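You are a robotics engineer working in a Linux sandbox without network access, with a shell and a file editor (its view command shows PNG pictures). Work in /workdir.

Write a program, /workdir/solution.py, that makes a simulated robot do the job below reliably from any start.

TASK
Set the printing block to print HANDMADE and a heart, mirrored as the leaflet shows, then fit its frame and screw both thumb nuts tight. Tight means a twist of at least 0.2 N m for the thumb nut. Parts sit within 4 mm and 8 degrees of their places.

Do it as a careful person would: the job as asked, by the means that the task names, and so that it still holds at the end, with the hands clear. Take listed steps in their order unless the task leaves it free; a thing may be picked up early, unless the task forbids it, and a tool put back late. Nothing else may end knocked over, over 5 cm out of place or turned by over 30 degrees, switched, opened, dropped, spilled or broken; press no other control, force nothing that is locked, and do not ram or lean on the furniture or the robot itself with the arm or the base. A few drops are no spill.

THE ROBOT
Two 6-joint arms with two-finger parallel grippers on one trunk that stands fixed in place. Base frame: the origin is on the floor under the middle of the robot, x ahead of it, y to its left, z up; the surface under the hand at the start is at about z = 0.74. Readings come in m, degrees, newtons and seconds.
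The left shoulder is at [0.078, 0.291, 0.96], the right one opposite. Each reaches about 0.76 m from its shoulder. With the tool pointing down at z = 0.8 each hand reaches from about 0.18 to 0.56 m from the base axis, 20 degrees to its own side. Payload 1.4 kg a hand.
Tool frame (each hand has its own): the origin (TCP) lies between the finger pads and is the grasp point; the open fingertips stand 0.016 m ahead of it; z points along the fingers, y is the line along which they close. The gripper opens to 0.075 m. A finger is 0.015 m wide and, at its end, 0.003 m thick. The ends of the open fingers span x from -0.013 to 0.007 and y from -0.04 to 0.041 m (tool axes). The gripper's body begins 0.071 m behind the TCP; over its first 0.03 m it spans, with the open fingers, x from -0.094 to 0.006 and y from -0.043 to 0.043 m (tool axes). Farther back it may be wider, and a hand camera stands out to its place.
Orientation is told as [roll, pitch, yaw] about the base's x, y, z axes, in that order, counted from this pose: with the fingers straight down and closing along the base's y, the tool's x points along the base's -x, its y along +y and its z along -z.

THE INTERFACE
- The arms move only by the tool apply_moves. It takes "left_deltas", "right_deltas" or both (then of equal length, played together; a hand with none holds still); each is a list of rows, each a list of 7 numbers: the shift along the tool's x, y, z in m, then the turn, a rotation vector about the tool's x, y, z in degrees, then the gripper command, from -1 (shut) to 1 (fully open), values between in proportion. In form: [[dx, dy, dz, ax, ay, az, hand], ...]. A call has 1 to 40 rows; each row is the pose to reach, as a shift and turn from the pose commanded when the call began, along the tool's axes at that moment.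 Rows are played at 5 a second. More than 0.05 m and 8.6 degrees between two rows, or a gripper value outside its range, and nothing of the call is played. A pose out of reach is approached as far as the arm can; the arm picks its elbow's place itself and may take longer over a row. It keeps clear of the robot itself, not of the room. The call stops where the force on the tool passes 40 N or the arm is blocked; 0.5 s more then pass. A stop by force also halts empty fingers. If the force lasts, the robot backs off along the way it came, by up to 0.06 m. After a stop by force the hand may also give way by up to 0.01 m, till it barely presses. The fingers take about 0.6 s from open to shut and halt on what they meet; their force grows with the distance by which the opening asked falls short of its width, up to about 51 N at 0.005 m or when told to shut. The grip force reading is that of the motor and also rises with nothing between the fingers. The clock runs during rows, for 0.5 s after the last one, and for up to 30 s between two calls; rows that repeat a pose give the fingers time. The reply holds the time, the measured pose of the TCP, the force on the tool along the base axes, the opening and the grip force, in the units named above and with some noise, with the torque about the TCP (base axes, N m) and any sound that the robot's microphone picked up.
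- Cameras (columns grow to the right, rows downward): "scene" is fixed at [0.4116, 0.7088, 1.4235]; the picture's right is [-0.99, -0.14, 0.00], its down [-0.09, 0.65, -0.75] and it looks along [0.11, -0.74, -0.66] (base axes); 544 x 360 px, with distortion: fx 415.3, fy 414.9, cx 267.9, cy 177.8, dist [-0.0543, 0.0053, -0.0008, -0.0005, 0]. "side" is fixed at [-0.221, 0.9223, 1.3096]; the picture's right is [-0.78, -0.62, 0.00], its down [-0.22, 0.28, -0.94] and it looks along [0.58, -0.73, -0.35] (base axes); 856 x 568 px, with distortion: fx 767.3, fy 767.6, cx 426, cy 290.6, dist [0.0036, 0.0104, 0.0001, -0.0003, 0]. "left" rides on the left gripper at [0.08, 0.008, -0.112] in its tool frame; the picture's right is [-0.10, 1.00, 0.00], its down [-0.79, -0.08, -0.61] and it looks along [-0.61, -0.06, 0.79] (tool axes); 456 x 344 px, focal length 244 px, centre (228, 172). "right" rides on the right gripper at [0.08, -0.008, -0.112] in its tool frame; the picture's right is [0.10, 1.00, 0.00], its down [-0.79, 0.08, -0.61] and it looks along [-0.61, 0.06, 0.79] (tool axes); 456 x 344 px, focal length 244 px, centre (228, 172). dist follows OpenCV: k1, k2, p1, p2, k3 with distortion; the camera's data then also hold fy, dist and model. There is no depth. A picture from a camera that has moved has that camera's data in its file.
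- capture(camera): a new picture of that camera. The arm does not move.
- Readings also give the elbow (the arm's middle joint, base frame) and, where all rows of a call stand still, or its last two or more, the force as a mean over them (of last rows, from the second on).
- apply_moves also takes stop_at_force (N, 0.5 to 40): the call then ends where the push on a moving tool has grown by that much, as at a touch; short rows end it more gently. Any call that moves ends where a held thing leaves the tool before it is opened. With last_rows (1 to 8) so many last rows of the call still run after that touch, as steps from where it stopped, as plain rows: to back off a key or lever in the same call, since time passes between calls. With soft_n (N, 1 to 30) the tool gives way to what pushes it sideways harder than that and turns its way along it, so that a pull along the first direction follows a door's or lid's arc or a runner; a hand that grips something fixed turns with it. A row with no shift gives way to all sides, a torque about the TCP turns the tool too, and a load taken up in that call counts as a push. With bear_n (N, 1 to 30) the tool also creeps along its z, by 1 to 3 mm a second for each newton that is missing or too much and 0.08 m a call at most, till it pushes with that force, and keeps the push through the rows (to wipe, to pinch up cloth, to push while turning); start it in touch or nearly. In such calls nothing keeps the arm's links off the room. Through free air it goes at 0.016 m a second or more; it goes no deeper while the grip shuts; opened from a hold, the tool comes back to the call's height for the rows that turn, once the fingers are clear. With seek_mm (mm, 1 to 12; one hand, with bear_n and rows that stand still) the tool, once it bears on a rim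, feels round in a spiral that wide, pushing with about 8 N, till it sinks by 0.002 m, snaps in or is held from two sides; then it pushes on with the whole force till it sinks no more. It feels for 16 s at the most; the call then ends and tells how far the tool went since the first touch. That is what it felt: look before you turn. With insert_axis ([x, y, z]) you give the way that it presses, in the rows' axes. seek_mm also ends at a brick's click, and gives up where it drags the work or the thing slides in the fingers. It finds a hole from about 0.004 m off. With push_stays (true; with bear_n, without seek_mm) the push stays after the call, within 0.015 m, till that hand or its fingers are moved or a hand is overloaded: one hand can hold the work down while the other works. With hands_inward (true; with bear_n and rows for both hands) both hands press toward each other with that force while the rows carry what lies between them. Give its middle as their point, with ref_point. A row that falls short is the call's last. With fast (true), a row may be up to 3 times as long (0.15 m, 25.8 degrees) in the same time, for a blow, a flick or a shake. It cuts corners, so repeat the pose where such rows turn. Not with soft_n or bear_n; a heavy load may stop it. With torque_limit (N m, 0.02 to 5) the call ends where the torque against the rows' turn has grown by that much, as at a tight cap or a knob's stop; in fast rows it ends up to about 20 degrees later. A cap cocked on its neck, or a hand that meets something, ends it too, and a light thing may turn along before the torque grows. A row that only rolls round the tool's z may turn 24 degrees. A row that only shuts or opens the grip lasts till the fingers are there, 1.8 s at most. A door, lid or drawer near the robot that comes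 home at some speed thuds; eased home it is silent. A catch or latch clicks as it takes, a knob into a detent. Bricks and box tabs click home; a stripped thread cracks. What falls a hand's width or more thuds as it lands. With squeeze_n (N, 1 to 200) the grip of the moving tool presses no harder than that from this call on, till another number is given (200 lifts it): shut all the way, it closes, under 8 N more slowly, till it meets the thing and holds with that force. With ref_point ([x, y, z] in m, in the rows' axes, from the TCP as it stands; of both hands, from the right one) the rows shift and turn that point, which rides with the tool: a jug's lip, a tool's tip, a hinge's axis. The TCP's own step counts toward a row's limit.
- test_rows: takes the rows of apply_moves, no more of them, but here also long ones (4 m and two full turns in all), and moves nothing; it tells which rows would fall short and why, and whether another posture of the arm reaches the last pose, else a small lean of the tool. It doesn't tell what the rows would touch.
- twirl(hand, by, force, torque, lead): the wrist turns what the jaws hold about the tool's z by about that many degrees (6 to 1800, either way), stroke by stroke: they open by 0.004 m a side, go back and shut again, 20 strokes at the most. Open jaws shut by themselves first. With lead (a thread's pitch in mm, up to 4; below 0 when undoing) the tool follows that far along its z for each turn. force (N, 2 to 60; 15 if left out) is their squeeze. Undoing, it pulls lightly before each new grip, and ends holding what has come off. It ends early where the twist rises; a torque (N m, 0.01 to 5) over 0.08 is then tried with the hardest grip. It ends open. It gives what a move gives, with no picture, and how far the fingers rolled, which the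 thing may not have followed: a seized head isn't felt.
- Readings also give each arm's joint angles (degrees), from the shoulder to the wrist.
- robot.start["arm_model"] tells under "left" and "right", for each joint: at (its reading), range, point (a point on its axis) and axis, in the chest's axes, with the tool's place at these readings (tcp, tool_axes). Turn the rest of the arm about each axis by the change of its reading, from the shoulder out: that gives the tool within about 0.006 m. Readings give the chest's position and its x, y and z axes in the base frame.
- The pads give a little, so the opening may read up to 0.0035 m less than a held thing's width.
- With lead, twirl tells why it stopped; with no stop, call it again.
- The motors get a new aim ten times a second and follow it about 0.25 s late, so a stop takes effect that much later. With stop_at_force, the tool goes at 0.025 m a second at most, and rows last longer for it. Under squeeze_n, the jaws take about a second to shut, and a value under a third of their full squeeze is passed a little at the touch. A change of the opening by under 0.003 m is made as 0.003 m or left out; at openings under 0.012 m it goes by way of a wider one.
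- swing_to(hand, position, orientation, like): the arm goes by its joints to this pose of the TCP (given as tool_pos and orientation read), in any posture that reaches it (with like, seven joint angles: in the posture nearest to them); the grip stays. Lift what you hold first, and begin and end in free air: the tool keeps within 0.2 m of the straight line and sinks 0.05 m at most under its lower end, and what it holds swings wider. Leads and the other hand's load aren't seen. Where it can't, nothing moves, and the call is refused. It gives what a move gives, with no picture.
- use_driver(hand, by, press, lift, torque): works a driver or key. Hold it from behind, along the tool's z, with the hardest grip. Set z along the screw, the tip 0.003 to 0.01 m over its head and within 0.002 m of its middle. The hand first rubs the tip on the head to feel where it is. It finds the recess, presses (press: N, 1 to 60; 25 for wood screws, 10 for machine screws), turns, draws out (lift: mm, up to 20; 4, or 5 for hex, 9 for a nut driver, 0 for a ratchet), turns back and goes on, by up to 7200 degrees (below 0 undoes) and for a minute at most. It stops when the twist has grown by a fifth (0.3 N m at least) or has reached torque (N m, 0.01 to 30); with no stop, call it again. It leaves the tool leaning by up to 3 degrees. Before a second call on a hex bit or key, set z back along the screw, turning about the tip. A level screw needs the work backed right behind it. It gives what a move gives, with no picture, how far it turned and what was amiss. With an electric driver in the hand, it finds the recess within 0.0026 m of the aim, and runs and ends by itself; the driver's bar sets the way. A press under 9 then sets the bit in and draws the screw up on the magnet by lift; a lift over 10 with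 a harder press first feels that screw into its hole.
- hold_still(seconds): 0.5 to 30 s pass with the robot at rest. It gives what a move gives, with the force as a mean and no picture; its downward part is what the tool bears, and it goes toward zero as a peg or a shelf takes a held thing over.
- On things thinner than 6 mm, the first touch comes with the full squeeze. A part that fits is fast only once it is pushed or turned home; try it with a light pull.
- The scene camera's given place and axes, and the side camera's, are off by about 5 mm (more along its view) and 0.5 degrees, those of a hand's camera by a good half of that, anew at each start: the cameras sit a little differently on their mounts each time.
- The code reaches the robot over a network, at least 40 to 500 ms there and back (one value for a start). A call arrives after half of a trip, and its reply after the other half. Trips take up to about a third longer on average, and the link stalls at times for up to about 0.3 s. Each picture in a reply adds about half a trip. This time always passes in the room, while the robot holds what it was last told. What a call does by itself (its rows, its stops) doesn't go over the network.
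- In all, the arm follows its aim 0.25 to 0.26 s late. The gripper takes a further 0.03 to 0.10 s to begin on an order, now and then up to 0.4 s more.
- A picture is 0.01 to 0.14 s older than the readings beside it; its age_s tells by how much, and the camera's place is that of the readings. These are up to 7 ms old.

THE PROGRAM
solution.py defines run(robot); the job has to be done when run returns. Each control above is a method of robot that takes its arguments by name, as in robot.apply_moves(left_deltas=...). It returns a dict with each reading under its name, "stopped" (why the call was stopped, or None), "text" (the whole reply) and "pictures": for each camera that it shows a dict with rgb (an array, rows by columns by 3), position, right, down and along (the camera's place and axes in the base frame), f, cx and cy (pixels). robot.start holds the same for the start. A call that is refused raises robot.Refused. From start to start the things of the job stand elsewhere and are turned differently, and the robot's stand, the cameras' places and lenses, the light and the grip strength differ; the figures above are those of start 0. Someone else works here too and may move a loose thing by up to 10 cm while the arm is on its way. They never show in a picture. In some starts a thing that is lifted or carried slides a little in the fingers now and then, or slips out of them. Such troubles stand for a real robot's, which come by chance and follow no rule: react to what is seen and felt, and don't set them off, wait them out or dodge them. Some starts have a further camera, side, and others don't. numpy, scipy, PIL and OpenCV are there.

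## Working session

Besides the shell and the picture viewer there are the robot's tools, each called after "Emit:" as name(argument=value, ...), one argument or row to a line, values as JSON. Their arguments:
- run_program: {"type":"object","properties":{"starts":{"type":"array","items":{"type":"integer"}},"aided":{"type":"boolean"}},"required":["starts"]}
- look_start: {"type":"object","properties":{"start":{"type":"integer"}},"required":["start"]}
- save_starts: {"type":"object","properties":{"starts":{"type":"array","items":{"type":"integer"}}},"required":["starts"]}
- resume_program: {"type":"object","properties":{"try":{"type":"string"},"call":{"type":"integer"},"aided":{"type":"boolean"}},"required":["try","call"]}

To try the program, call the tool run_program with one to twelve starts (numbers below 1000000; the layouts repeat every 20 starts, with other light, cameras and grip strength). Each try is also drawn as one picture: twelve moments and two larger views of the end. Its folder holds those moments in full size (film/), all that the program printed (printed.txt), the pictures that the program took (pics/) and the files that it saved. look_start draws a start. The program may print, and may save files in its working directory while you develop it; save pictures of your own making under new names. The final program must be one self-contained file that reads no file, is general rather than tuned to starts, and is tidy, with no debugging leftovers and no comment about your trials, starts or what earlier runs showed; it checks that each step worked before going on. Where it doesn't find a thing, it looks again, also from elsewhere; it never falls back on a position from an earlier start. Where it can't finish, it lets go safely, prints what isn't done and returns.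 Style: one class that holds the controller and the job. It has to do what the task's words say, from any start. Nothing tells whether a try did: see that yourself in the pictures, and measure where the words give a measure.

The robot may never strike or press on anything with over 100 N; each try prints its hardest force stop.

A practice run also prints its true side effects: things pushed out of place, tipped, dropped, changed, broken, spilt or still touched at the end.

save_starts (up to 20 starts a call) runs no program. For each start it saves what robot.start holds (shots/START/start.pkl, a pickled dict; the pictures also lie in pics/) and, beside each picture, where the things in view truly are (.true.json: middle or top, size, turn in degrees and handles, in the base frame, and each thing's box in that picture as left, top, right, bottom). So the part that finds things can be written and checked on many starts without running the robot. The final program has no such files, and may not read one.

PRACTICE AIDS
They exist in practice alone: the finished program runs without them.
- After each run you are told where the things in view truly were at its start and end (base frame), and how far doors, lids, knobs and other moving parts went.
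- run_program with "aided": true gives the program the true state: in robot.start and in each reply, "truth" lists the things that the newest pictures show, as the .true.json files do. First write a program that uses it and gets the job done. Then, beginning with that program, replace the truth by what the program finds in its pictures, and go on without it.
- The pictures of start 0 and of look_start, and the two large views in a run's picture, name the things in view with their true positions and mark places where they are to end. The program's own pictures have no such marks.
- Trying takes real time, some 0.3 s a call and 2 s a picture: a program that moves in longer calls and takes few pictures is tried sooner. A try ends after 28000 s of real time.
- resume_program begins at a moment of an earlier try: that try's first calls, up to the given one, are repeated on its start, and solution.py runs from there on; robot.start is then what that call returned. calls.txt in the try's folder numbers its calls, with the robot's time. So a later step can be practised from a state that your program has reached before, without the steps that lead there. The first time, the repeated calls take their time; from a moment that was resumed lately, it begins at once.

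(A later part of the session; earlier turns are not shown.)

```bash
cd /workdir && cat src/p8_job.py
```

```text
class Job:
    # ------------------------------------------------------------------ searching

    def survey(self):
        """Looks over the whole board, each half with the hand on that side."""
        for arm in self.arms:
            for x, y, distance in (-80, 120, 0.13), (-30, 215, 0.11), (45, 215, 0.09):
                self.inspect(apply(self.board.pose, (x * MM, y * MM * arm.side, 0)), distance, (0,), [arm])

    def viewpoint(self, arm, points, distance, headings, leans=VIEW_LEANS, busy=None):
        """The cost and the pose of this arm's best view of one of these points from this far, clear of a busy hand."""
        poses = np.array([shift(*point) @ hand_pose((0, 0, 0), heading, lean, 0, (10, 0, distance / MM))
                          for point, heading, lean in product(points, headings, leans)])
        costs = self.strain(arm, poses, 0.01) + 2 * poses[:, 2, :3] @ (-0.33, 0, 0.94)
        costs += 0.1 * poses[:, 0, 0] + 0.3 * arm.parked
        if busy:
            gaps = self.hand_gaps(poses, busy)
            costs += np.where(gaps > 25 * MM, np.exp(-gaps / (30 * MM)), np.inf)
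        return costs.min(), poses[np.argmin(costs)]

    def inspect(self, point, distance, headings=range(-90, 91, 30), arms=None, leans=VIEW_LEANS):
        """Looks at a point from about this far above, with the empty hand that suits best. Returns the view, if any."""
        views = [(*self.viewpoint(arm, [point], distance, headings, leans), arm)
                 for arm in arms or self.arms if not arm.held]
        cost, pose, arm = min(views, key=lambda entry: entry[0], default=(np.inf, None, None))
        if np.isinf(cost):
            return None
        arm.grip = FULL_OPENING
        self.travel(arm, pose)
        return self.look(arm, search=True)

    def search_nearby(self, leans=VIEW_LEANS):
        """Looks where the lost things were last, and closely at the blocks whose letters are unread."""
        for body in list(self.bodies):
            if body.lost or body.kind == "block" and not body.sureness:
                point = self.place_of(body)[:3, 3] * [1, 1, 0] + [0, 0, 30 * MM]
                self.inspect(point, 0.11 if body.lost else 0.06, leans=leans)

    def search_from_afar(self):
        """Checks the map with the fixed camera while both arms are parked, and looks closely at what it lacks."""
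        for arm in self.arms:
            self.park(arm)
        view = self.make_view(self.capture("scene"), self.scene_camera, np.eye(4))
        self.register_anew(view)
        for kind in ("holder", "frame"):
            self.add_strays(view, kind)
        for pixel in [pixel for kind in ("block", "nut") for pixel in self.stray_blobs(view, self.scene(), kind)[:3]]:
            self.inspect(self.ground_point(view, pixel, 20 * MM), 0.11)

    def seek(self, find, name):
        """Searches in one way after another until find() gives something."""
        for search in self.search_nearby, self.search_from_afar, self.survey, partial(self.search_nearby, SLANTED):
            if not find():
                search()
        if not find():
            raise Trouble(f"the {name} is not found")
        return find()

    def approach(self, arm, goal, body):
        """Travels to the pose goal() near the holder and looks at this thing; again if the goal has moved."""
        for _ in range(3):
            aimed = goal()
            self.travel(arm, aimed)
            self.sight(arm, body, self.holder)
            if np.linalg.norm(step_to(aimed, goal())[:3]) < 8 * MM:
                return
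        raise Trouble("the holder does not stay in its place")

    def other(self, arm):
        return self.arms[arm is self.arms[0]]

    # ------------------------------------------------------------------ the type

    def row(self):
        """The blocks that stand in the slot, from the robot's right to its left."""
        blocks = [block for block in self.of_kind("block") if block.parent is self.holder]
        return sorted(blocks, key=lambda block: block.pose[1, 3])

    def block_in(self, number):
        """The right block, if it stands in the slot at about this place."""
        return next((block for block in self.row() if block.letter == TYPE[number]
                     and abs(block.pose[1, 3] - PLACES[number][1, 3]) < 8 * MM), None)

    def block_in_way(self, number):
        """The last of the blocks that are in or over the slot from this place on."""
        places = {block: apply(inverse(self.holder.pose) @ self.place_of(block), block.shape.middle) / MM
                  for block in self.of_kind("block")}
        set_before = [self.block_in(before) for before in range(number)]
        first = PLACES[number][1, 3] / MM - 8
        return max((block for block, (x, y, _) in places.items() if abs(x) < 32 and first < y < 128
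                    and block not in set_before), key=lambda block: places[block][1], default=None)

    def loose_block(self, letter):
        """A block with this letter, or else one that has fallen over, so that its letter can't be read."""
        blocks = [block for block in self.of_kind("block") if block.parent is None
                  and (block.letter == letter if block.sureness else tilt_of(block.pose) > 25 * DEG)]
        return max(blocks, key=lambda block: (block.sureness > 0, block.pose[1, 3]), default=None)

    def set_block(self, number):
        """Brings the next block to its place; one that is in the way or has fallen over is first stood on the board."""
        in_way = self.block_in_way(number)
        block = in_way or self.seek(lambda: self.loose_block(TYPE[number]), f"{TYPE[number]} block")
        self.row_checked = False
        arm = self.fetch(block, [self.holder.pose @ PLACES[number]], direct=block.sureness > 0 and not in_way)
        if arm:
            self.insert(arm, number)

    def insert(self, arm, number):
        """Pushes the row up from its open end, dips one edge of the foot into the slot,
        slides it to the wall, and lowers the block along that wall."""
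        block, along = arm.held, {0: 1.5, len(TYPE) - 1: -1.6}.get(number, -0.4)
        before = self.block_in(number - 1) if number else None
        beside = 9 + max(0.0, (before.pose - PLACES[number - 1])[1, 3] / MM) if before else 0.0

        def tool(x, y, z, pitch=0.0):
            """The tool's pose with the block this far from the slot's mouth (mm) and its near edge dipped (degrees)."""
            mouth = raised(PLACES[number], HOLDER_TOP - SLOT_FLOOR)
            offset = shift(x * MM, (y + along) * MM, z * MM) @ turn(0, -pitch * DEG, 0)
            return self.holder.pose @ mouth @ offset @ inverse(block.pose)

        self.approach(arm, lambda: tool(2, beside, 38, 10), block)
        for _ in range(4):
            if number and finger_margin(inverse(block.pose)) < 0.7 * MM:
                raise Trouble("the fingers would catch the next block")
            self.settle(arm, tool(2.5, beside, 10, 15), 2.5 * MM)
            self.sight(arm, block, self.holder)
            self.glide(arm, tool(3, 0, 6, 15), tool(3, 0, -0.3, 15), tool(-4, 0, -1.2, 15), tool(-4, 0, -3.2, 9),
                       tool(-3, 0, -8, 4), pace=4 * MM, free=False)
            if step_to(tool(0, 0, -8, 4), arm.hand.pose)[2] < 3.5 * MM:
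                break
            self.glide(arm, tool(0, 1, 10, 4), pace=6 * MM, free=False)
            self.sight(arm, block, self.holder)
        else:
            raise Trouble("the block did not enter the slot")
        self.glide(arm, tool(0, 0, -12.7), pace=4 * MM, free=False)
        self.release(arm, shift(0, (inverse(self.holder.pose) @ self.place_of(block))[1, 3], SLOT_FLOOR), self.holder)
        block.shape, block.covariance = SHAPES["type"], None
        self.close_up_row(block)
        view = self.look(arm)
        if any(other.shown and not other.agreement for other in self.row()):
            self.check_row()
        elif view.fitted:
            self.close_up_row(block)

    def close_up_row(self, pusher):
        """Moves the blocks of the map's row as far as this one must have pushed them."""
        row = self.row()
        middle = row.index(pusher)
        for side, blocks in (-1, row[middle::-1]), (1, row[middle:]):
            for inner, outer in zip(blocks, blocks[1:]):
                reach = max(side * outer.pose[1, 3], side * inner.pose[1, 3] + BLOCK_WIDTH)
                outer.pose = shift(0, side * reach, SLOT_FLOOR)

    def read_row(self):
        """Reads the row from the robot's side, where a block's height and its place along the slot show apart.
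        Returns the last view and the blocks that none of the views showed at their places."""
        view, doubtful = None, {block: number for number in range(len(TYPE)) if (block := self.block_in(number))}
        for distance, heading in (0.07, 0), (0.05, 20), (0.09, -20):
            seen = self.inspect(apply(self.holder.pose, (0, 0, PAD_TOP)), distance, (heading,))
            if seen and seen.fitted:
                view = seen
                doubtful = {block: number for block, number in doubtful.items()
                            if not block.agreement or abs(block.pose[1, 3] - PLACES[number][1, 3]) > 3.6 * MM}
                if not doubtful:
                    break
        if not view:
            raise Trouble("there is no view of the row")
        return view, list(doubtful)

    def check_row(self):
        """Blocks that don't stand right count as loose again, and so will be set anew."""
        view, wrong = self.read_row()
        for block in wrong:
            self.reparent(block, None, None)
            block.shape, block.sureness = SHAPES["block"], 0.0
            self.refit(view, block, spread(2, 3, 5, 4, 4, 2))
            if self.coverage(view, self.scene(), block)[0] < 0:
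                self.lose(block)
        if wrong:
            raise Trouble("a block does not stand right")
        self.row_checked = True

    # ------------------------------------------------------------------ the frame

    def fit_frame(self):
        frame = self.seek(lambda: None if self.frame.lost else self.frame, "frame")
        frame.pose = frame.pose @ turn(0, 0, np.pi * (frame.pose[0, 0] < 0))
        holes = apply(inverse(self.holder.pose) @ frame.pose, STUDS) - STUDS
        if np.abs(holes[:, :2]).max() < 2 * MM and holes[:, 2].max() < FRAME_TOP:
            frame.pose, frame.parent = shift(0, 0, HOLDER_TOP), self.holder
        elif arm := self.fetch(frame, [raised(self.holder.pose, HOLDER_TOP)], 14 * MM):
            self.lower_frame(arm)
            self.release(arm, shift(0, 0, HOLDER_TOP), self.holder)

    def drag_stroke(self, heading, lean, tilt):
        """The tool's first and last pose in drawing the frame to its lane, as low as the things under it allow."""
        middle = apply(self.frame.pose, self.frame.shape.middle)
        aside = apply(inverse(self.holder.pose), middle)[0]
        outward, way = self.holder.pose[:3, 0] * np.sign(aside), FRAME_LANE - abs(aside)
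        window = shift(*middle[:2]) @ turn(0, 0, yaw_of(self.frame.pose))
        first, last = (window @ hand_pose((0, 0, 0), heading, lean, tilt + more, FINGERTIP) for more in (0, 15))
        offsets = np.array([outward * out + [0, 0, up] for up in range(-6, 60, 2) for out in (0, 2.5, 5)]) * MM
        gaps = self.gaps(np.array([shift(*offset) @ first for offset in offsets]), skin(hand_shape(0)), self.frame)
        offset = offsets[np.argmax(gaps > min(1.2 * MM, gaps.max() - MM))]
        return np.array([shift(*offset) @ first, shift(*outward * way) @ raised(last, offset[2])])

    def drag_frame(self):
        """Draws a frame that lies against the holder away from it, with the shut fingers in its window."""
        x, y, _ = np.abs(apply(inverse(self.holder.pose), self.frame.pose[:3, 3]))
        options = list(product(self.arms, (-90, 90), (-50, -40, -25), (0, 10)))
        costs = [self.strain(arm, self.drag_stroke(heading, lean, tilt), 55 * MM).sum() + tilt / 10 - lean / 40
                 for arm, heading, lean, tilt in options]
        if x < FRAME_LANE - 13 * MM and y < 0.15 and np.isfinite(min(costs)):
            arm, *posture = options[np.argmin(costs)]
            arm.grip = 30 * MM
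            self.travel(arm, raised(self.drag_stroke(*posture)[0], 55 * MM))
            self.sight(arm, self.frame)
            self.set_opening(arm, 0)
            first, last = self.drag_stroke(*posture)
            self.glide(arm, raised(first, 30 * MM), first, last, pace=6 * MM, free=False)
            self.rise(arm, HOVER)

    def press_frame(self):
        """Presses both ends of the frame down; if they are not felt at their seats, the frame counts as loose again."""
        for _ in range(2):
            heights = [self.press_end(arm) for arm in self.arms]
            if np.abs(heights).max() < 3 * MM:
                self.frame.pose, self.frame.covariance = shift(0, 0, HOLDER_TOP), spread(0.4, 0.4, 0, 0, 0, 0.2)
                self.frame_pressed = True
                return
        self.reparent(self.frame, None, None)
        self.refit(self.look(self.arms[-1]), self.frame, spread(3, 3, 8, 3, 3, 1))
        raise Trouble("the frame does not lie flat on the holder")

    def press_end(self, arm):
        """Presses this arm's end of the frame with the shut fingers. Returns how far above its seat that end lies."""
        poses = np.array([hand_pose((0, 90 * arm.side, FRAME_TOP / MM), heading, -20, 0, FINGERTIP)
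                          for heading in range(-60, 61, 30)])
        pose = poses[np.argmin(self.strain(arm, self.holder.pose @ poses))]
        arm.grip = 0
        self.approach(arm, lambda: self.holder.pose @ raised(pose, 25 * MM), self.holder)
        self.glide(arm, self.holder.pose @ raised(pose, -8 * MM), pace=6 * MM, free=False, stop_at_force=22)
        give = GIVE_PER_NEWTON * self.reply[arm.name + "_contact_force"][2]
        height = step_to(self.holder.pose @ pose, arm.hand.pose)[2] + give
        self.rise(arm, HOVER)
        return height

    def lower_frame(self, arm):
        """Lets the frame down over the type and then onto the studs, with the other hand's camera watching.
        Where it is caught, it is lifted a little and aimed anew."""
        frame, level = self.frame, PAD_TOP
        row = shift(-0.3 * MM, np.mean([block.pose[1, 3] for block in self.row()]))

        def seat(height):
            return raised(self.holder.pose @ row if level == PAD_TOP else self.holder.pose, height)

        def holes():
            """How far the frame's two holes are from their seats."""
            return apply(inverse(seat(0)) @ self.place_of(frame), STUDS) - STUDS

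        self.travel(arm, seat(level + 18 * MM) @ inverse(frame.pose))
        helper = self.watch_end(arm)
        self.watch(helper, arm)
        for attempt in range(30):
            self.settle(arm, seat(level + 2.5 * MM) @ inverse(frame.pose))
            self.watch(helper, arm)
            if np.linalg.norm(holes()[:, :2], axis=1).max() > (1.3 + 0.5 * (attempt % 3)) * MM:
                continue
            self.glide(arm, seat(level - 7 * MM) @ inverse(frame.pose), pace=3 * MM, free=False)
            self.watch(helper, arm)
            if holes()[:, 2].max() < STUD_TOP - 1.8 * MM:
                return
            level = STUD_TOP if holes()[:, 2].max() < STUD_TOP + 2.5 * MM else PAD_TOP
        raise Trouble("the frame did not go onto the studs")

    def watch_end(self, arm):
        """Brings the other hand's camera to its end of the holder, and returns that arm."""
        helper = self.other(arm)
        points = apply(self.holder.pose, [(0, helper.side * y * MM, 40 * MM) for y in (115, 135, 155)])
        cost, pose = self.viewpoint(helper, points, 0.06, (-15, 0, 15), busy=arm)
        if np.isinf(cost):
            raise Trouble("the other hand has no view of the holder")
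        helper.grip = FULL_OPENING
        self.cross(helper, pose)
        return helper

    def watch(self, helper, arm):
        """Measures how the frame lies in the hand, and with the other hand's camera where it is over the holder."""
        self.frame.covariance = spread(1.5, 1.5, 1, 1, 1, 0.4)
        self.look(arm)
        self.frame.covariance = spread(1.5, 1.5, 0.7, 0.3, 0.3, 0.3)
        self.sight(helper, self.frame, self.holder)

    # ------------------------------------------------------------------ the thumb nuts

    def stud(self, arm, height=0.0):
        """The place at this height on the stud at this arm's end of the holder."""
        return self.holder.pose @ shift(0, arm.side * STUDS[0, 1], height)

    def nut_on(self, arm):
        on_holder = [nut for nut in self.of_kind("nut") if nut.parent is self.holder]
        return next((nut for nut in on_holder if nut.pose[1, 3] * arm.side > 0), None)

    def loose_nut(self, arm):
        loose = [nut for nut in self.of_kind("nut") if nut.parent is None]
        return max(loose, key=lambda nut: nut.pose[1, 3] * arm.side, default=None)

    def is_tight(self, arm):
        return self.twists[arm.name] > SURELY_TIGHT

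    def start_nut(self, arm):
        """Sets a nut on this arm's stud, aiming anew until the stud's tip has entered it."""
        if self.of_kind("nut", lost=True):
            self.search_nearby()
        nut = self.seek(lambda: self.nut_on(arm) or self.loose_nut(arm), "thumb nut")
        turns = np.array([turn(0, 0, yaw * DEG) for yaw in range(0, 360, 30)])
        if nut.parent or not self.fetch(nut, list(self.stud(arm, STUD_TOP) @ turns), 10 * MM, arm):
            return
        heading = turns[np.argmin(self.strain(arm, self.stud(arm, STUD_TOP) @ turns @ inverse(nut.pose)))]

        def tool(height):
            return self.stud(arm, STUD_TOP + height * MM) @ heading @ inverse(nut.pose)

        self.approach(arm, lambda: tool(14), nut)
        for _ in range(6):
            self.settle(arm, tool(3))
            self.glide(arm, tool(-5), pace=3 * MM, free=False)
            self.sight(arm, nut, self.holder)
            places = [self.place_of(nut)[:3, 3], self.stud(arm, THREAD_TOP)[:3, 3]]
            seen, wanted = apply(inverse(arm.hand.pose @ arm.mount), places)
            if np.linalg.norm(seen * wanted[2] / seen[2] - wanted) < 1.3 * MM and abs(seen[2] - wanted[2]) < 4.5 * MM:
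                self.release(arm, shift(0, arm.side * STUDS[0, 1], THREAD_TOP), self.holder)
                self.sight(arm, nut)
                return
            if nut.agreement < 0.45:
                raise Trouble("the nut has tilted in the fingers")
        raise Trouble("the nut did not go onto its stud")

    def widest_stroke(self, arm):
        """The tool's first and last pose, seen from the stud, in the longest clockwise stroke that the arm can make."""
        poses = np.array([[hand_pose((0, 0, 50.5), heading, lean) for heading in range(180, -180, -10)]
                          for lean in (0, -10, -20)])
        strains = self.strain(arm, self.stud(arm) @ poses, 20 * MM)
        for count in range(18, 5, -1):
            costs = np.array([np.convolve(row, np.ones(count), "valid") for row in strains])
            if np.isfinite(costs.min()):
                lean, first = np.unravel_index(np.argmin(costs), costs.shape)
                return poses[lean, first], poses[lean, first + count - 1]
        raise Trouble("the arm has no room to turn the nut")

    def hold_holder(self, arm):
        """Grips the holder at this arm's end and presses it down, so that it can't turn."""
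        pose = hand_pose((0, 99 * arm.side, 10), -90 * arm.side, -25, 0, FINGERTIP)
        arm.grip = FULL_OPENING
        self.cross(arm, self.holder.pose @ raised(pose, HOVER))
        self.sight(arm, self.holder)
        self.settle(arm, self.holder.pose @ pose)
        self.close_on(arm, self.holder, 60 * MM, 45)
        self.glide(arm, self.holder.pose @ raised(pose, -6 * MM), free=False)

    def tighten(self, arm):
        """Turns the nut down stroke by stroke with a light grip, and at its seat twists it with the hardest one.
        Between two strokes the hand turns back above the nut and is aimed anew."""
        nut, (first, last), snug, height = self.nut_on(arm), self.widest_stroke(arm), False, np.inf
        arm.grip = NUT_WIDTH + 2 * FINGER_ROOM
        for pose in last, first:
            self.approach(arm, lambda pose=pose: self.stud(arm, 20 * MM) @ pose, self.holder)
        self.hold_holder(self.other(arm))
        for _ in range(40):
            self.sight(arm, self.holder)
            snug, height = snug or nut.pose[2, 3] > height - 0.15 * MM, nut.pose[2, 3]
            self.settle(arm, self.stud(arm) @ first, 2.5 * MM)
            if snug and height < FRAME_TOP + 1.5 * MM:
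                self.twists[arm.name] = self.twist(arm, nut, first)
            else:
                self.stroke(arm, nut, last)
            snug = bool(self.reply["stopped"]) or self.twists[arm.name] > 0.12
            self.set_opening(arm, NUT_WIDTH + 2 * FINGER_ROOM)
            self.rise(arm, 20 * MM)
            if self.is_tight(arm):
                return
            self.glide(arm, self.stud(arm, 20 * MM) @ first, pace=65 * MM, fast=True)
        raise Trouble("the nut does not get tight")

    def stroke(self, arm, nut, end):
        """Turns the nut with a light grip until the tool has this pose or the nut is snug."""
        start = arm.hand.pose
        self.close_on(arm, nut, NUT_WIDTH, 22)
        self.glide(arm, self.stud(arm) @ end, pace=65 * MM, free=False, fast=True, torque_limit=0.15)
        sunk = THREAD_PITCH * abs(step_to(start, arm.hand.pose)[5]) / (2 * np.pi)
        nut.pose = raised(nut.pose, -np.clip(nut.pose[2, 3] - FRAME_TOP, 0, sunk))

    def twist(self, arm, nut, start):
        """Turns the nut on in small steps until it is well tight. Returns the twist beyond the wrist's own friction."""
        def torque_at(angle):
            self.glide(arm, self.stud(arm) @ turn(0, 0, -angle * DEG) @ start, pace=12 * MM, free=False)
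            return self.reply[arm.name + "_ft_torque"][2]

        friction, largest = np.mean([torque_at(3), torque_at(6)]), 0.0
        self.close_on(arm, nut, NUT_WIDTH, 200)
        for angle in range(10, 47, 4):
            largest = max(largest, torque_at(angle) - friction)
            if largest > WELL_TIGHT:
                break
        return largest

    # ------------------------------------------------------------------ the whole job

    def check_result(self):
        if self.read_row()[1]:
            raise Trouble("the type does not read right")
        self.result_checked = True

    def open_steps(self):
        """The steps that remain, in their order: what each is called, and what does it."""
        framed = self.frame.parent is self.holder
        steps = [("find the holder", not self.holder.lost, partial(self.seek, lambda: not self.holder.lost, "holder"))]
        steps += [(f"set the {letter} in place {number + 1}", framed or self.block_in(number),
                   partial(self.set_block, number)) for number, letter in enumerate(TYPE)]
        steps += [("check the row", self.row_checked, self.check_row), ("fit the frame", framed, self.fit_frame),
                  ("press the frame down", self.frame_pressed, self.press_frame)]
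        steps += [(f"set the {arm.name} nut on its stud", self.nut_on(arm) or self.is_tight(arm),
                   partial(self.start_nut, arm)) for arm in self.arms]
        steps += [(f"screw the {arm.name} nut tight", self.is_tight(arm), partial(self.tighten, arm))
                  for arm in self.arms]
        steps += [("check the finished block", self.result_checked, self.check_result)]
        return [(name, action) for name, done, action in steps if not done]

    def free_hands(self):
        """Gets each hand empty and up, wherever the last step has left it."""
        for arm in self.arms:
            if arm.held:
                self.rise(arm, HOVER)
            elif arm.hand.pose[2, 3] < TRAVEL_HEIGHT:
                if arm.grip < arm.opening - 3 * MM or arm.opening < 15 * MM:
                    self.set_opening(arm, max(arm.opening + 2 * FINGER_ROOM, 30 * MM))
                self.rise(arm, HOVER)
        for arm in self.arms:
            if arm.held:
                self.seek(lambda: not self.holder.lost, "holder")
                self.put_down(arm, self.nearest_spot(arm))

    def attempt(self, name, *actions):
        """Does these actions in turn. Returns whether all went well."""
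        try:
            for action in actions:
                action()
        except (Trouble, self.robot.Refused, ValueError, IndexError, cv2.error) as trouble:
            self.report(name, trouble)
            return False
        return True

    def report(self, name, trouble):
        print(f"An attempt to {name} failed: {trouble}.")

    def work(self):
        """Does step after step. Where one keeps failing, the map is checked; in the end it is given up."""
        attempts = Counter()
        while (steps := self.open_steps()) and attempts[steps[0][0]] < 14:
            name, action = steps[0]
            attempts[name] += 1
            checks = (self.search_from_afar, self.survey) if attempts[name] in (6, 10) else (action,)
            self.attempt(name, self.free_hands, *checks)

    def run(self):
        if self.attempt("find the kit", self.find_kit):
            self.attempt("look over the board", self.survey)
            self.work()
            self.attempt("clear the hands", self.free_hands)
            for arm in self.arms:
                self.attempt("park an arm", partial(self.park, arm))
            undone = [name for name, _ in self.open_steps()]
        else:
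            undone = ["the whole job"]
        print(f"Not done: {'; '.join(undone)}." if undone else
              "The printing block is set. Twist on the nuts: {left:.2f} and {right:.2f} N m.".format(**self.twists))


def run(robot):
    PrintingBlockSetter(robot).run()
```

```bash
cd /workdir && cat src/p0_head.py src/p5_look.py src/p7_hand.py
```

```text
"""Sets the printing block: nine type blocks, the locking frame and two thumb nuts.

An edge model of the kit is fitted to every picture, so each grip and each insertion is aimed
from what is seen, and the arms' own errors are learned on the way. Poses are 4x4 matrices.
The world frame is the base frame raised to the top of the project board.
"""
from collections import Counter
from functools import lru_cache, partial
from itertools import combinations, product

import cv2
import numpy as np
from scipy.linalg import block_diag
from scipy.ndimage import gaussian_filter1d
from scipy.spatial import ConvexHull
from scipy.spatial.transform import Rotation

MM = 0.001
DEG = np.pi / 180
GAMMA = 2.2
class Look:
    # ------------------------------------------------------------------ looking

    def scene(self):
        known = [body for body in self.bodies if not any(link.lost for link in self.chain(body))]
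        return known + [arm.hand for arm in self.arms]

    def of_kind(self, kind, lost=False):
        return [body for body in self.bodies if body.kind == kind and body.lost == lost]

    def in_view(self, view, body):
        local = apply(self.in_camera(view, body), body.shape.corners)
        pixels = self.project(view, local[local[:, 2] > 0.02])
        return len(pixels) > 0 and np.all(pixels.max(0) > 0) and np.all(pixels.min(0) < view.size)

    def capture(self, name):
        return self.robot.capture(camera=name)["pictures"][name]

    def look(self, arm, search=False):
        """Takes a picture with this hand's camera and brings the hand, its errors and all things in view up to date."""
        picture = self.capture(arm.name)
        slopes = self.predict_hand(arm)
        view = self.make_view(picture, arm.hand, arm.mount)
        if arm.calibration < 0.7 and arm.opening > FULL_OPENING - MM:
            self.calibrate_mount(arm, view)
        predicted, before = arm.hand.pose, arm.hand.covariance
        if self.register(view, 0.6) or self.register_anew(view):
            self.learn_errors(arm, slopes, step_to(predicted, arm.hand.pose), before, arm.hand.covariance)
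            self.check_bodies(view)
            for kind in RESTS:
                for body in self.of_kind(kind, lost=True):
                    self.revive(view, body)
                wanted = self.of_kind(kind, lost=True) or search and kind in ("block", "nut")
                if wanted and (kind == "holder" or not self.holder.lost):
                    self.add_strays(view, kind)
            self.read_letters(view)
        return view

    def calibrate_mount(self, arm, view):
        """Finds where the camera truly sits, from the outline of the open fingers."""
        shape, fits = hand_shape(round(FULL_OPENING / MM), True), []
        for start in grid(*[[0, -5 * MM, 5 * MM]] * 3):
            fingers = self.make_body("fingers", shift(*start), spread(6, 6, 6, 0, 0, 0), arm.hand, shape)
            edges, _ = self.fit(view, [fingers], [fingers], (10, 6, 4, 3, 2))
            fits.append((edges.good.sum() / len(shape.pieces), fingers.pose[:3, 3]))
        share = max(share for share, _ in fits)
        if share > arm.calibration:
            offset = np.median([offset for other, offset in fits if other > 0.9 * share], axis=0)
            arm.calibration, arm.mount = share, shift(*-offset) @ arm.mount
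            view.mount = arm.mount

    def in_doubt(self, view):
        """Whether the camera's pose is too unsure for a narrow search."""
        sway = np.sqrt(np.diag(view.carrier.covariance))
        return view.f * (sway[3:].max() + sway[:3].max() / np.linalg.norm(self.in_camera(view, self.board)[:3, 3])) > 5

    def register(self, view, share):
        """Fits the camera and the things in view, with a wide search if the narrow one fails.
        Returns whether this share of the edges agrees, from about where the camera should be."""
        bodies = [body for body in self.scene() if body.kind == "hand" or self.in_view(view, body)]
        free = [view.carrier] + [body for body in bodies if body.kind != "hand" and body.covariance is not None]
        saved, in_doubt = [(body.pose, body.covariance) for body in free], self.in_doubt(view)
        for wide in (True,) if in_doubt else (False, True):
            for body, (pose, covariance) in zip(free, saved):
                body.pose, body.covariance = pose, covariance + self.unrest(body) * (25 if wide else 1)
            if wide and view.carrier.kind == "hand":
                self.align_roughly(view, bodies, 8 * DEG if in_doubt else 3 * DEG)
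            view.edges, covariances = self.fit(view, bodies, free, (12, 8, 5, 3, 2) if wide else (5, 3, 2))
            around = np.array([not self.rides_on(body, view.carrier) for body in bodies])[view.edges.owner]
            step = step_to(saved[0][0], view.carrier.pose)
            view.fitted = (view.edges.good[around].sum() >= max(15, share * around.sum())
                           and step @ np.linalg.solve(view.carrier.covariance, step) < 60)
            if view.fitted:
                break
        for body, (pose, covariance), new in zip(free, saved, covariances):
            body.pose, body.covariance = (body.pose, new) if view.fitted else (pose, covariance)
        for body in self.bodies:
            self.grade(body, view.edges, np.array([other is body for other in bodies])[view.edges.owner])
        return view.fitted

    @staticmethod
    def grade(body, edges, mine):
        """Notes how many edge pieces of a body show and what share agrees; no one direction outweighs the others."""
        counts = np.bincount(edges.axis[mine], minlength=3)
        weights = (np.minimum(counts, 6) / np.maximum(counts, 1))[edges.axis[mine]]
        body.shown, body.agreement = len(weights), weights @ edges.good[mine] / max(1, weights.sum())

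    def register_anew(self, view):
        """Registers a picture in which the holder or the frame may lie elsewhere than the map has it."""
        saved = {body: dict(vars(body)) for body in (self.holder, self.frame)}
        for body in saved:
            if body.parent is None and not body.lost and self.in_view(view, body) and not self.in_doubt(view):
                body.shown, body.agreement = 0, 0.0
                self.follow(view, body)
        if not self.register(view, 0.4):
            for body, values in saved.items():
                vars(body).update(values)
        return view.fitted

    @staticmethod
    def unrest(body):
        """How much a thing may shift unnoticed between two pictures."""
        if body.kind in ("hand", "camera"):
            return spread(0.2, 0.2, 0.2, 0.05, 0.05, 0.05)
        if body.parent is not None and body.parent.kind == "hand":
            return spread(0.15, 0.05, 0.15, 0.2, 0.4, 0.1)
        if body.parent is not None and body.kind == "nut":
            return spread(0, 0, 0.6, 0, 0, 0)
        return spread(0.2, 0.2, 0, 0, 0, 0.1 if body.shape.radius > 0.05 else 0.5 * (body.kind == "block"))

    def fit_alone(self, view, body, covariance, radii, others):
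        """Fits one body while the camera and the others stay."""
        body.covariance = covariance
        edges, (body.covariance,) = self.fit(view, [body] + others, [body], radii, 1)
        self.grade(body, edges, edges.owner == 0)

    def refit(self, view, body, covariance):
        """Searches within this covariance for the pose in which a body's colours explain the picture best,
        and fits its edges from there."""
        riders = [other for other in self.scene() if other is not body and self.rides_on(other, body)]
        others = [other for other in self.scene()
                  if not self.rides_on(other, body) and (other.kind == "hand" or self.in_view(view, other))]
        outline = self.project(view, apply(self.in_camera(view, body), body.shape.corners))
        low, high = np.clip([outline.min(0) - 20, outline.max(0) + 20], 0, view.size - 1)
        stride = max(1, int(np.sqrt(np.prod(high - low)) / 70))
        pixels = grid(*[np.arange(int(a), int(b) + 1, stride) for a, b in zip(low, high)])
        scores = self.colour_scores(view, self.scene())[pixels[:, 1], pixels[:, 0]]
        _, _, behind, distance = self.cast(view, others, pixels.astype(float))
        scores = scores - scores[np.arange(len(pixels)), behind, None]
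        start, centre = body.pose, shift(*body.shape.middle)
        axes = np.linalg.cholesky(covariance).T

        def merit(state):
            body.pose = moved(start @ centre, state @ axes) @ inverse(centre)
            _, _, material, depth = self.cast(view, [body] + riders, pixels.astype(float))
            return scores[depth < distance, material[depth < distance]].sum()

        state = np.zeros(6)
        first = best = merit(state)
        scale = 0.015 * max(first, 0.3 * np.count_nonzero(self.cast(view, [body], pixels.astype(float))[0] == 0))
        levers = np.repeat([1, body.shape.radius], 3)
        ways = [way for way in np.eye(6) if np.linalg.norm(way @ axes * levers) > 1.5 * MM]
        ways += [(a + sign * b) * 0.7 for a, b in combinations(ways, 2) for sign in (1, -1)]
        for sizes in (-2, -1, 1, 2), (-1, -0.5, 0.5, 1), (-0.5, -0.25, 0.25, 0.5), (-0.2, 0.2):
            for way in ways:
                for trial in [state + size * way for size in sizes]:
                    if (value := merit(trial) - scale * trial @ trial) > best:
                        best, state = value, trial
        merit(state * (best > first + 2 * scale))
        self.fit_alone(view, body, covariance, (3, 2, 2), riders + others)

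    def check_bodies(self, view):
        """Follows the parts that have slid in the fingers and the things that have shifted on the board."""
        for body in self.scene():
            if any(arm.held is body for arm in self.arms):
                before = dict(vars(body))
                if body.shown and (body.kind == "nut" or body.agreement < 0.7 or body.parent is not view.carrier):
                    self.refit(view, body, SLIDES[body.kind])
                slid = np.abs(apply(body.pose, STUDS) - apply(before["pose"], STUDS)).max()
                if (body.kind == "block" and body.agreement < before["agreement"] + 0.2
                        or body.kind == "frame" and slid < 2 * MM):
                    vars(body).update(before)
            elif body.kind in RESTS and body.shown >= 4 and body.agreement < 0.6:
                close = np.linalg.norm(self.in_camera(view, body)[:3, 3]) < 0.19
                if body.parent is None or body.kind == "nut" and close:
                    self.follow(view, body)

    def follow(self, view, body):
        """Searches for a thing near its place in the map. A loose one that should show but doesn't counts as lost."""
        before = dict(vars(body))
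        self.refit(view, body, self.unrest(body) * (25 if body.parent else 900 if body.shape.radius > 0.05 else 400))
        if body.agreement < max(0.55, before["agreement"] + 0.15) or body.shown < max(4, 0.6 * before["shown"]):
            vars(body).update(before)
        if body.parent is None and body.agreement < (0.3 if body is self.holder else 0.5):
            merit, share = self.coverage(view, self.scene(), body)
            if merit < 0 and share > (0.1 if body.shape.radius > 0.05 else 0.3):
                self.lose(body)

    def lose(self, body):
        """Keeps a thing in the map only as a hint of where to search."""
        body.lost = True

    def revive(self, view, body):
        """Takes a lost thing back if the picture shows it in its seat, or the holder near its last place."""
        places = {"holder": [body.pose], "frame": [shift(0, 0, HOLDER_TOP)], "block": [],
                  "nut": [shift(0, arm.side * STUDS[0, 1], 33 * MM) for arm in self.arms if not self.nut_on(arm)]}
        before = dict(vars(body))
        for place in places[body.kind]:
            vars(body).update(pose=place, parent=None if body is self.holder else self.holder,
                              lost=False, shown=0, agreement=0.0)
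            if body in self.scene() and self.in_view(view, body):
                self.follow(view, body)
                if body.shown >= 8 and body.agreement > 0.55 and self.coverage(view, self.scene(), body)[0] > 0.3:
                    return
        vars(body).update(before)

    def find_kit(self):
        """Starts the map with the board, the holder and the frame as the fixed camera shows them."""
        for retries in 2, 1, 0:
            picture = self.robot.start["pictures"]["scene"] if retries == 2 else self.capture("scene")
            self.scene_camera = self.make_body("camera", self.camera_pose(picture), spread(2, 2, 2, 0.2, 0.2, 0.2))
            view = self.make_view(picture, self.scene_camera, np.eye(4))
            self.board, self.bodies = self.make_body("board", shift(0.5, 0, 0)), []
            self.colour_scores(view, [self.board] + self.scene())
            if all(self.add_large_body(view, kind) for kind in ("board", "holder", "frame")):
                _, self.holder, self.frame = self.bodies
                self.register(view, 0.4)
                self.bodies.append(self.make_body("cradle", shift(0, 0, -CRADLE_TOP) @ self.frame.pose))
                return
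            for arm in self.arms:
                self.park(arm)
        raise Trouble("the board, the holder or the frame is not in sight")

    def add_large_body(self, view, kind):
        """Enters the best match for the one thing of this kind. Returns whether there is one."""
        found = [self.locate(view, self.scene(), kind, pixel, UPRIGHT, [CRADLE_TOP if kind == "frame" else 0.0])
                 for pixel in self.stray_blobs(view, self.scene(), kind)[:3]]
        pose, merit = max(found, key=lambda pair: pair[1], default=(None, 0.0))
        if merit > 0.3:
            body = self.make_body(kind, pose @ turn(0, 0, np.pi * (pose[0, 0] < 0)))
            body.covariance = spread(5, 5, 0, 0, 0, 2)
            if kind == "board":
                for _ in range(2):
                    self.refit(view, body, spread(20, 60, 0, 0, 0, 3))
                self.board, body.covariance = body, spread(10, 10, 0, 0, 0, 2)
            self.bodies.append(body)
        return merit > 0.3

    def floor_at(self, points):
        """The height of the board, or beside it of the table, under these points."""
        limits = self.board.shape.corners.max(0)[:2] + 3 * MM
        beside = np.any(np.abs(apply(inverse(self.board.pose), points)[..., :2]) > limits, axis=-1)
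        return -BOARD_THICKNESS * beside

    def likely_heights(self, view, kind, pixel):
        """The heights on which a thing of this kind may lie that shows at this pixel."""
        heights = [self.floor_at(self.ground_point(view, pixel, SHAPES[kind].middle[2]))]
        x, y, _ = np.abs(apply(inverse(self.holder.pose), self.ground_point(view, pixel, 35 * MM)))
        if kind != "holder" and x < 45 * MM and y < 140 * MM:
            heights += {"block": [SLOT_FLOOR, HOLDER_TOP], "frame": [HOLDER_TOP, STUD_TOP, PAD_TOP],
                        "nut": [FRAME_TOP, THREAD_TOP]}[kind]
        return heights + [CRADLE_TOP] * (kind == "frame")

    def add_strays(self, view, kind):
        """Enters the things of this kind that the picture shows and the map lacks."""
        large = kind in ("holder", "frame")
        for pixel in self.stray_blobs(view, self.scene(), kind)[:12]:
            lost = self.of_kind(kind, lost=True)
            known = [body for body in self.scene() if body.kind == kind]
            if self.cast(view, known, pixel[None])[0][0] >= 0 or large and not lost:
                continue
            heights = self.likely_heights(view, kind, pixel)
            pose, merit = self.locate(view, self.scene(), kind, pixel, RESTS[kind] if lost else UPRIGHT, heights)
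            distance = np.linalg.norm((pose - view.carrier.pose @ view.mount)[:3, 3])
            if merit < (0.15 if kind == "frame" else 0.25) or not large and distance > 0.35:
                continue
            pose = pose @ turn(0, 0, np.pi * (large and pose[0, 0] < 0))
            body = self.make_body(kind, pose, shape=self.sought_shape(kind))
            self.fit_alone(view, body, spread(3, 3, 0, 0, 0, 10 * (kind != "nut")), (4, 3, 2), self.scene())
            if lost and body.agreement < (0.75 if large else 0.5) and kind != "holder":
                self.refit(view, body, spread(4, 4, 8, 3, 8, 3) if large else spread(4, 4, 4, 15, 15, 10))
            merit, share = self.coverage(view, self.scene(), body)
            if merit > 0.3 and share > (0.4 if large else 0.6 if lost else 0.8) and body.agreement > 0.4:
                self.enter(body, lost)

    def enter(self, body, lost):
        """Puts a found thing in the map, as the nearest of the lost ones if there are any."""
        offsets = apply(inverse(self.holder.pose), body.pose[:3, 3]) - STUDS
        if body.kind == "nut" and np.linalg.norm(offsets[:, :2], axis=1).min() < 5 * MM:
            body.pose = shift(0, np.sign(offsets[:, 1].mean()) * STUDS[0, 1], max(offsets[0, 2], FRAME_TOP))
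            body.parent = self.holder
        body.shape = SHAPES[body.kind]
        body.covariance = 50 * self.unrest(body) + (0 if body.parent else body.covariance)
        if lost:
            old = min(lost, key=lambda other: np.linalg.norm((self.place_of(other) - self.place_of(body))[:3, 3]))
            vars(old).update(vars(body), letter=old.letter)
        else:
            self.bodies.append(body)

    def read_letters(self, view):
        """Names the loose blocks, and measures by their letters where the blocks in the slot stand."""
        for block in self.of_kind("block"):
            if block.parent is self.holder:
                merits = self.match_letters(view, block, [block.letter], 5)
                merit, _, upside_down, offset = merits[0] if merits else (0.0, None, False, None)
                block.shown, block.agreement = 10 * bool(merits), 0.0
                if merit > 0.6 and not upside_down and abs(offset[0]) < 2.2 * MM:
                    block.pose, block.agreement = shift(0, offset[1]) @ block.pose, merit
            elif block.shown and block.agreement > 0.4 and block.parent is None:
                merits = self.match_letters(view, block, GLYPHS, 1.5)
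                if merits and merits[0][0] > 0.55 and merits[0][0] - merits[1][0] > max(0.08, block.sureness):
                    (_, block.letter, upside_down, _), block.sureness = merits[0], merits[0][0] - merits[1][0]
                    if upside_down or block.letter in SAME_UPSIDE_DOWN and block.pose[0, 0] < -0.1:
                        block.pose = block.pose @ turn(0, 0, np.pi)

class Handling:
    # ------------------------------------------------------------------ taking and setting down

    def reparent(self, body, parent, covariance):
        body.pose = inverse(self.place_of(parent)) @ self.place_of(body)
        body.parent, body.covariance = parent, covariance

    def detach(self, arm):
        body, arm.held = arm.held, None
        self.reparent(body, None, spread(2, 2, 2, 3, 3, 3))
        return body

    def release(self, arm, rest, parent=None):
        """Opens the fingers round a part that then lies in this pose on its parent, and draws the hand up."""
        body = self.detach(arm)
        body.pose, body.parent = rest, parent
        body.covariance = 50 * self.unrest(body)
        self.set_opening(arm, body.width + 2 * FINGER_ROOM)
        self.rise(arm, HOVER)

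    def sight(self, arm, *bodies, search=False):
        """Looks, and makes sure that these things show where the map has them; if not, they count as lost."""
        for _ in range(2):
            view = self.look(arm, search)
            missing = [body for body in bodies if not view.fitted or body.lost or body.shown < 4
                       or body.agreement < (0.25 if body is self.holder else 0.3 if body is arm.held else 0.4)]
            if not missing:
                return
        for body in missing:
            if not any(body is other.held for other in self.arms):
                self.lose(body)
        raise Trouble(f"the {missing[0].kind} is not seen where it should be")

    def close_on(self, arm, body, width, squeeze):
        """Shuts the fingers on a thing; it counts as lost if they don't stop at its width."""
        self.set_opening(arm, 0, squeeze)
        if not -4.5 * MM < arm.opening - width < 2 * MM:
            self.lose(body)
            raise Trouble(f"the fingers did not close on the {body.kind}")

    def pick(self, arm, body, grip):
        arm.grip, planned = min(grip.width + 2 * FINGER_ROOM, FULL_OPENING), self.place_of(body)
        body.tried.append(grip)
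        self.travel(arm, raised(planned @ grip.pose, HOVER))
        self.sight(arm, body, search=True)
        change = step_to(planned, self.place_of(body))
        if np.linalg.norm(change[:3]) > 10 * MM or np.linalg.norm(change[3:]) > 15 * DEG:
            raise Trouble(f"the {body.kind} lies otherwise than planned")
        goal = self.place_of(body) @ grip.pose
        self.settle(arm, goal, 2.5 * MM if body.kind == "frame" else 1.3 * MM)
        if body.kind == "frame":
            self.glide(arm, raised(goal, -3 * MM), free=False)
        before = arm.hand.pose
        self.close_on(arm, body, grip.width, SQUEEZE[body.kind])
        arm.held, body.width = body, arm.opening
        held = inverse(moved(before, 0.7 * step_to(before, arm.hand.pose))) @ self.place_of(body)
        body.pose, body.parent = shift(0, -apply(held, body.shape.middle)[1]) @ held, arm.hand
        body.shape, body.covariance = SHAPES[body.kind], spread(1, 0.7, 1, 1, 1.5, 1)
        self.rise(arm, HOVER)
        if body.kind == "frame":
            self.look(arm)

    def put_down(self, arm, spot):
        body = arm.held
        self.travel(arm, raised(spot, HOVER) @ inverse(body.pose))
        self.look(arm, search=True)
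        if spot[2, 3] < MM and self.gaps(spot[None], skin(body.shape), body, False)[0] < 3 * MM:
            raise Trouble("something is in the way")
        tool = spot @ inverse(body.pose)
        lift = max(0, -apply(tool, arm.hand.shape.corners)[:, 2].min())
        self.glide(arm, raised(tool, lift - 0.7 * MM), pace=8 * MM, free=False)
        self.release(arm, spot)
        self.look(arm)

    def fetch(self, body, goals, headroom=0.0, last_arm=None, direct=True):
        """Takes up a part. Returns the arm if it can carry it to a goal; else sets it down for a better grip."""
        move = self.plan(body, goals, headroom, last_arm, direct)
        if move is None:
            if body is self.frame:
                self.drag_frame()
            self.lose(body)
            raise Trouble(f"the {body.kind} can't be gripped where it seems to lie")
        arm, grip, spot = move
        self.pick(arm, body, grip)
        if spot is None:
            return arm
        return self.put_down(arm, spot)
```

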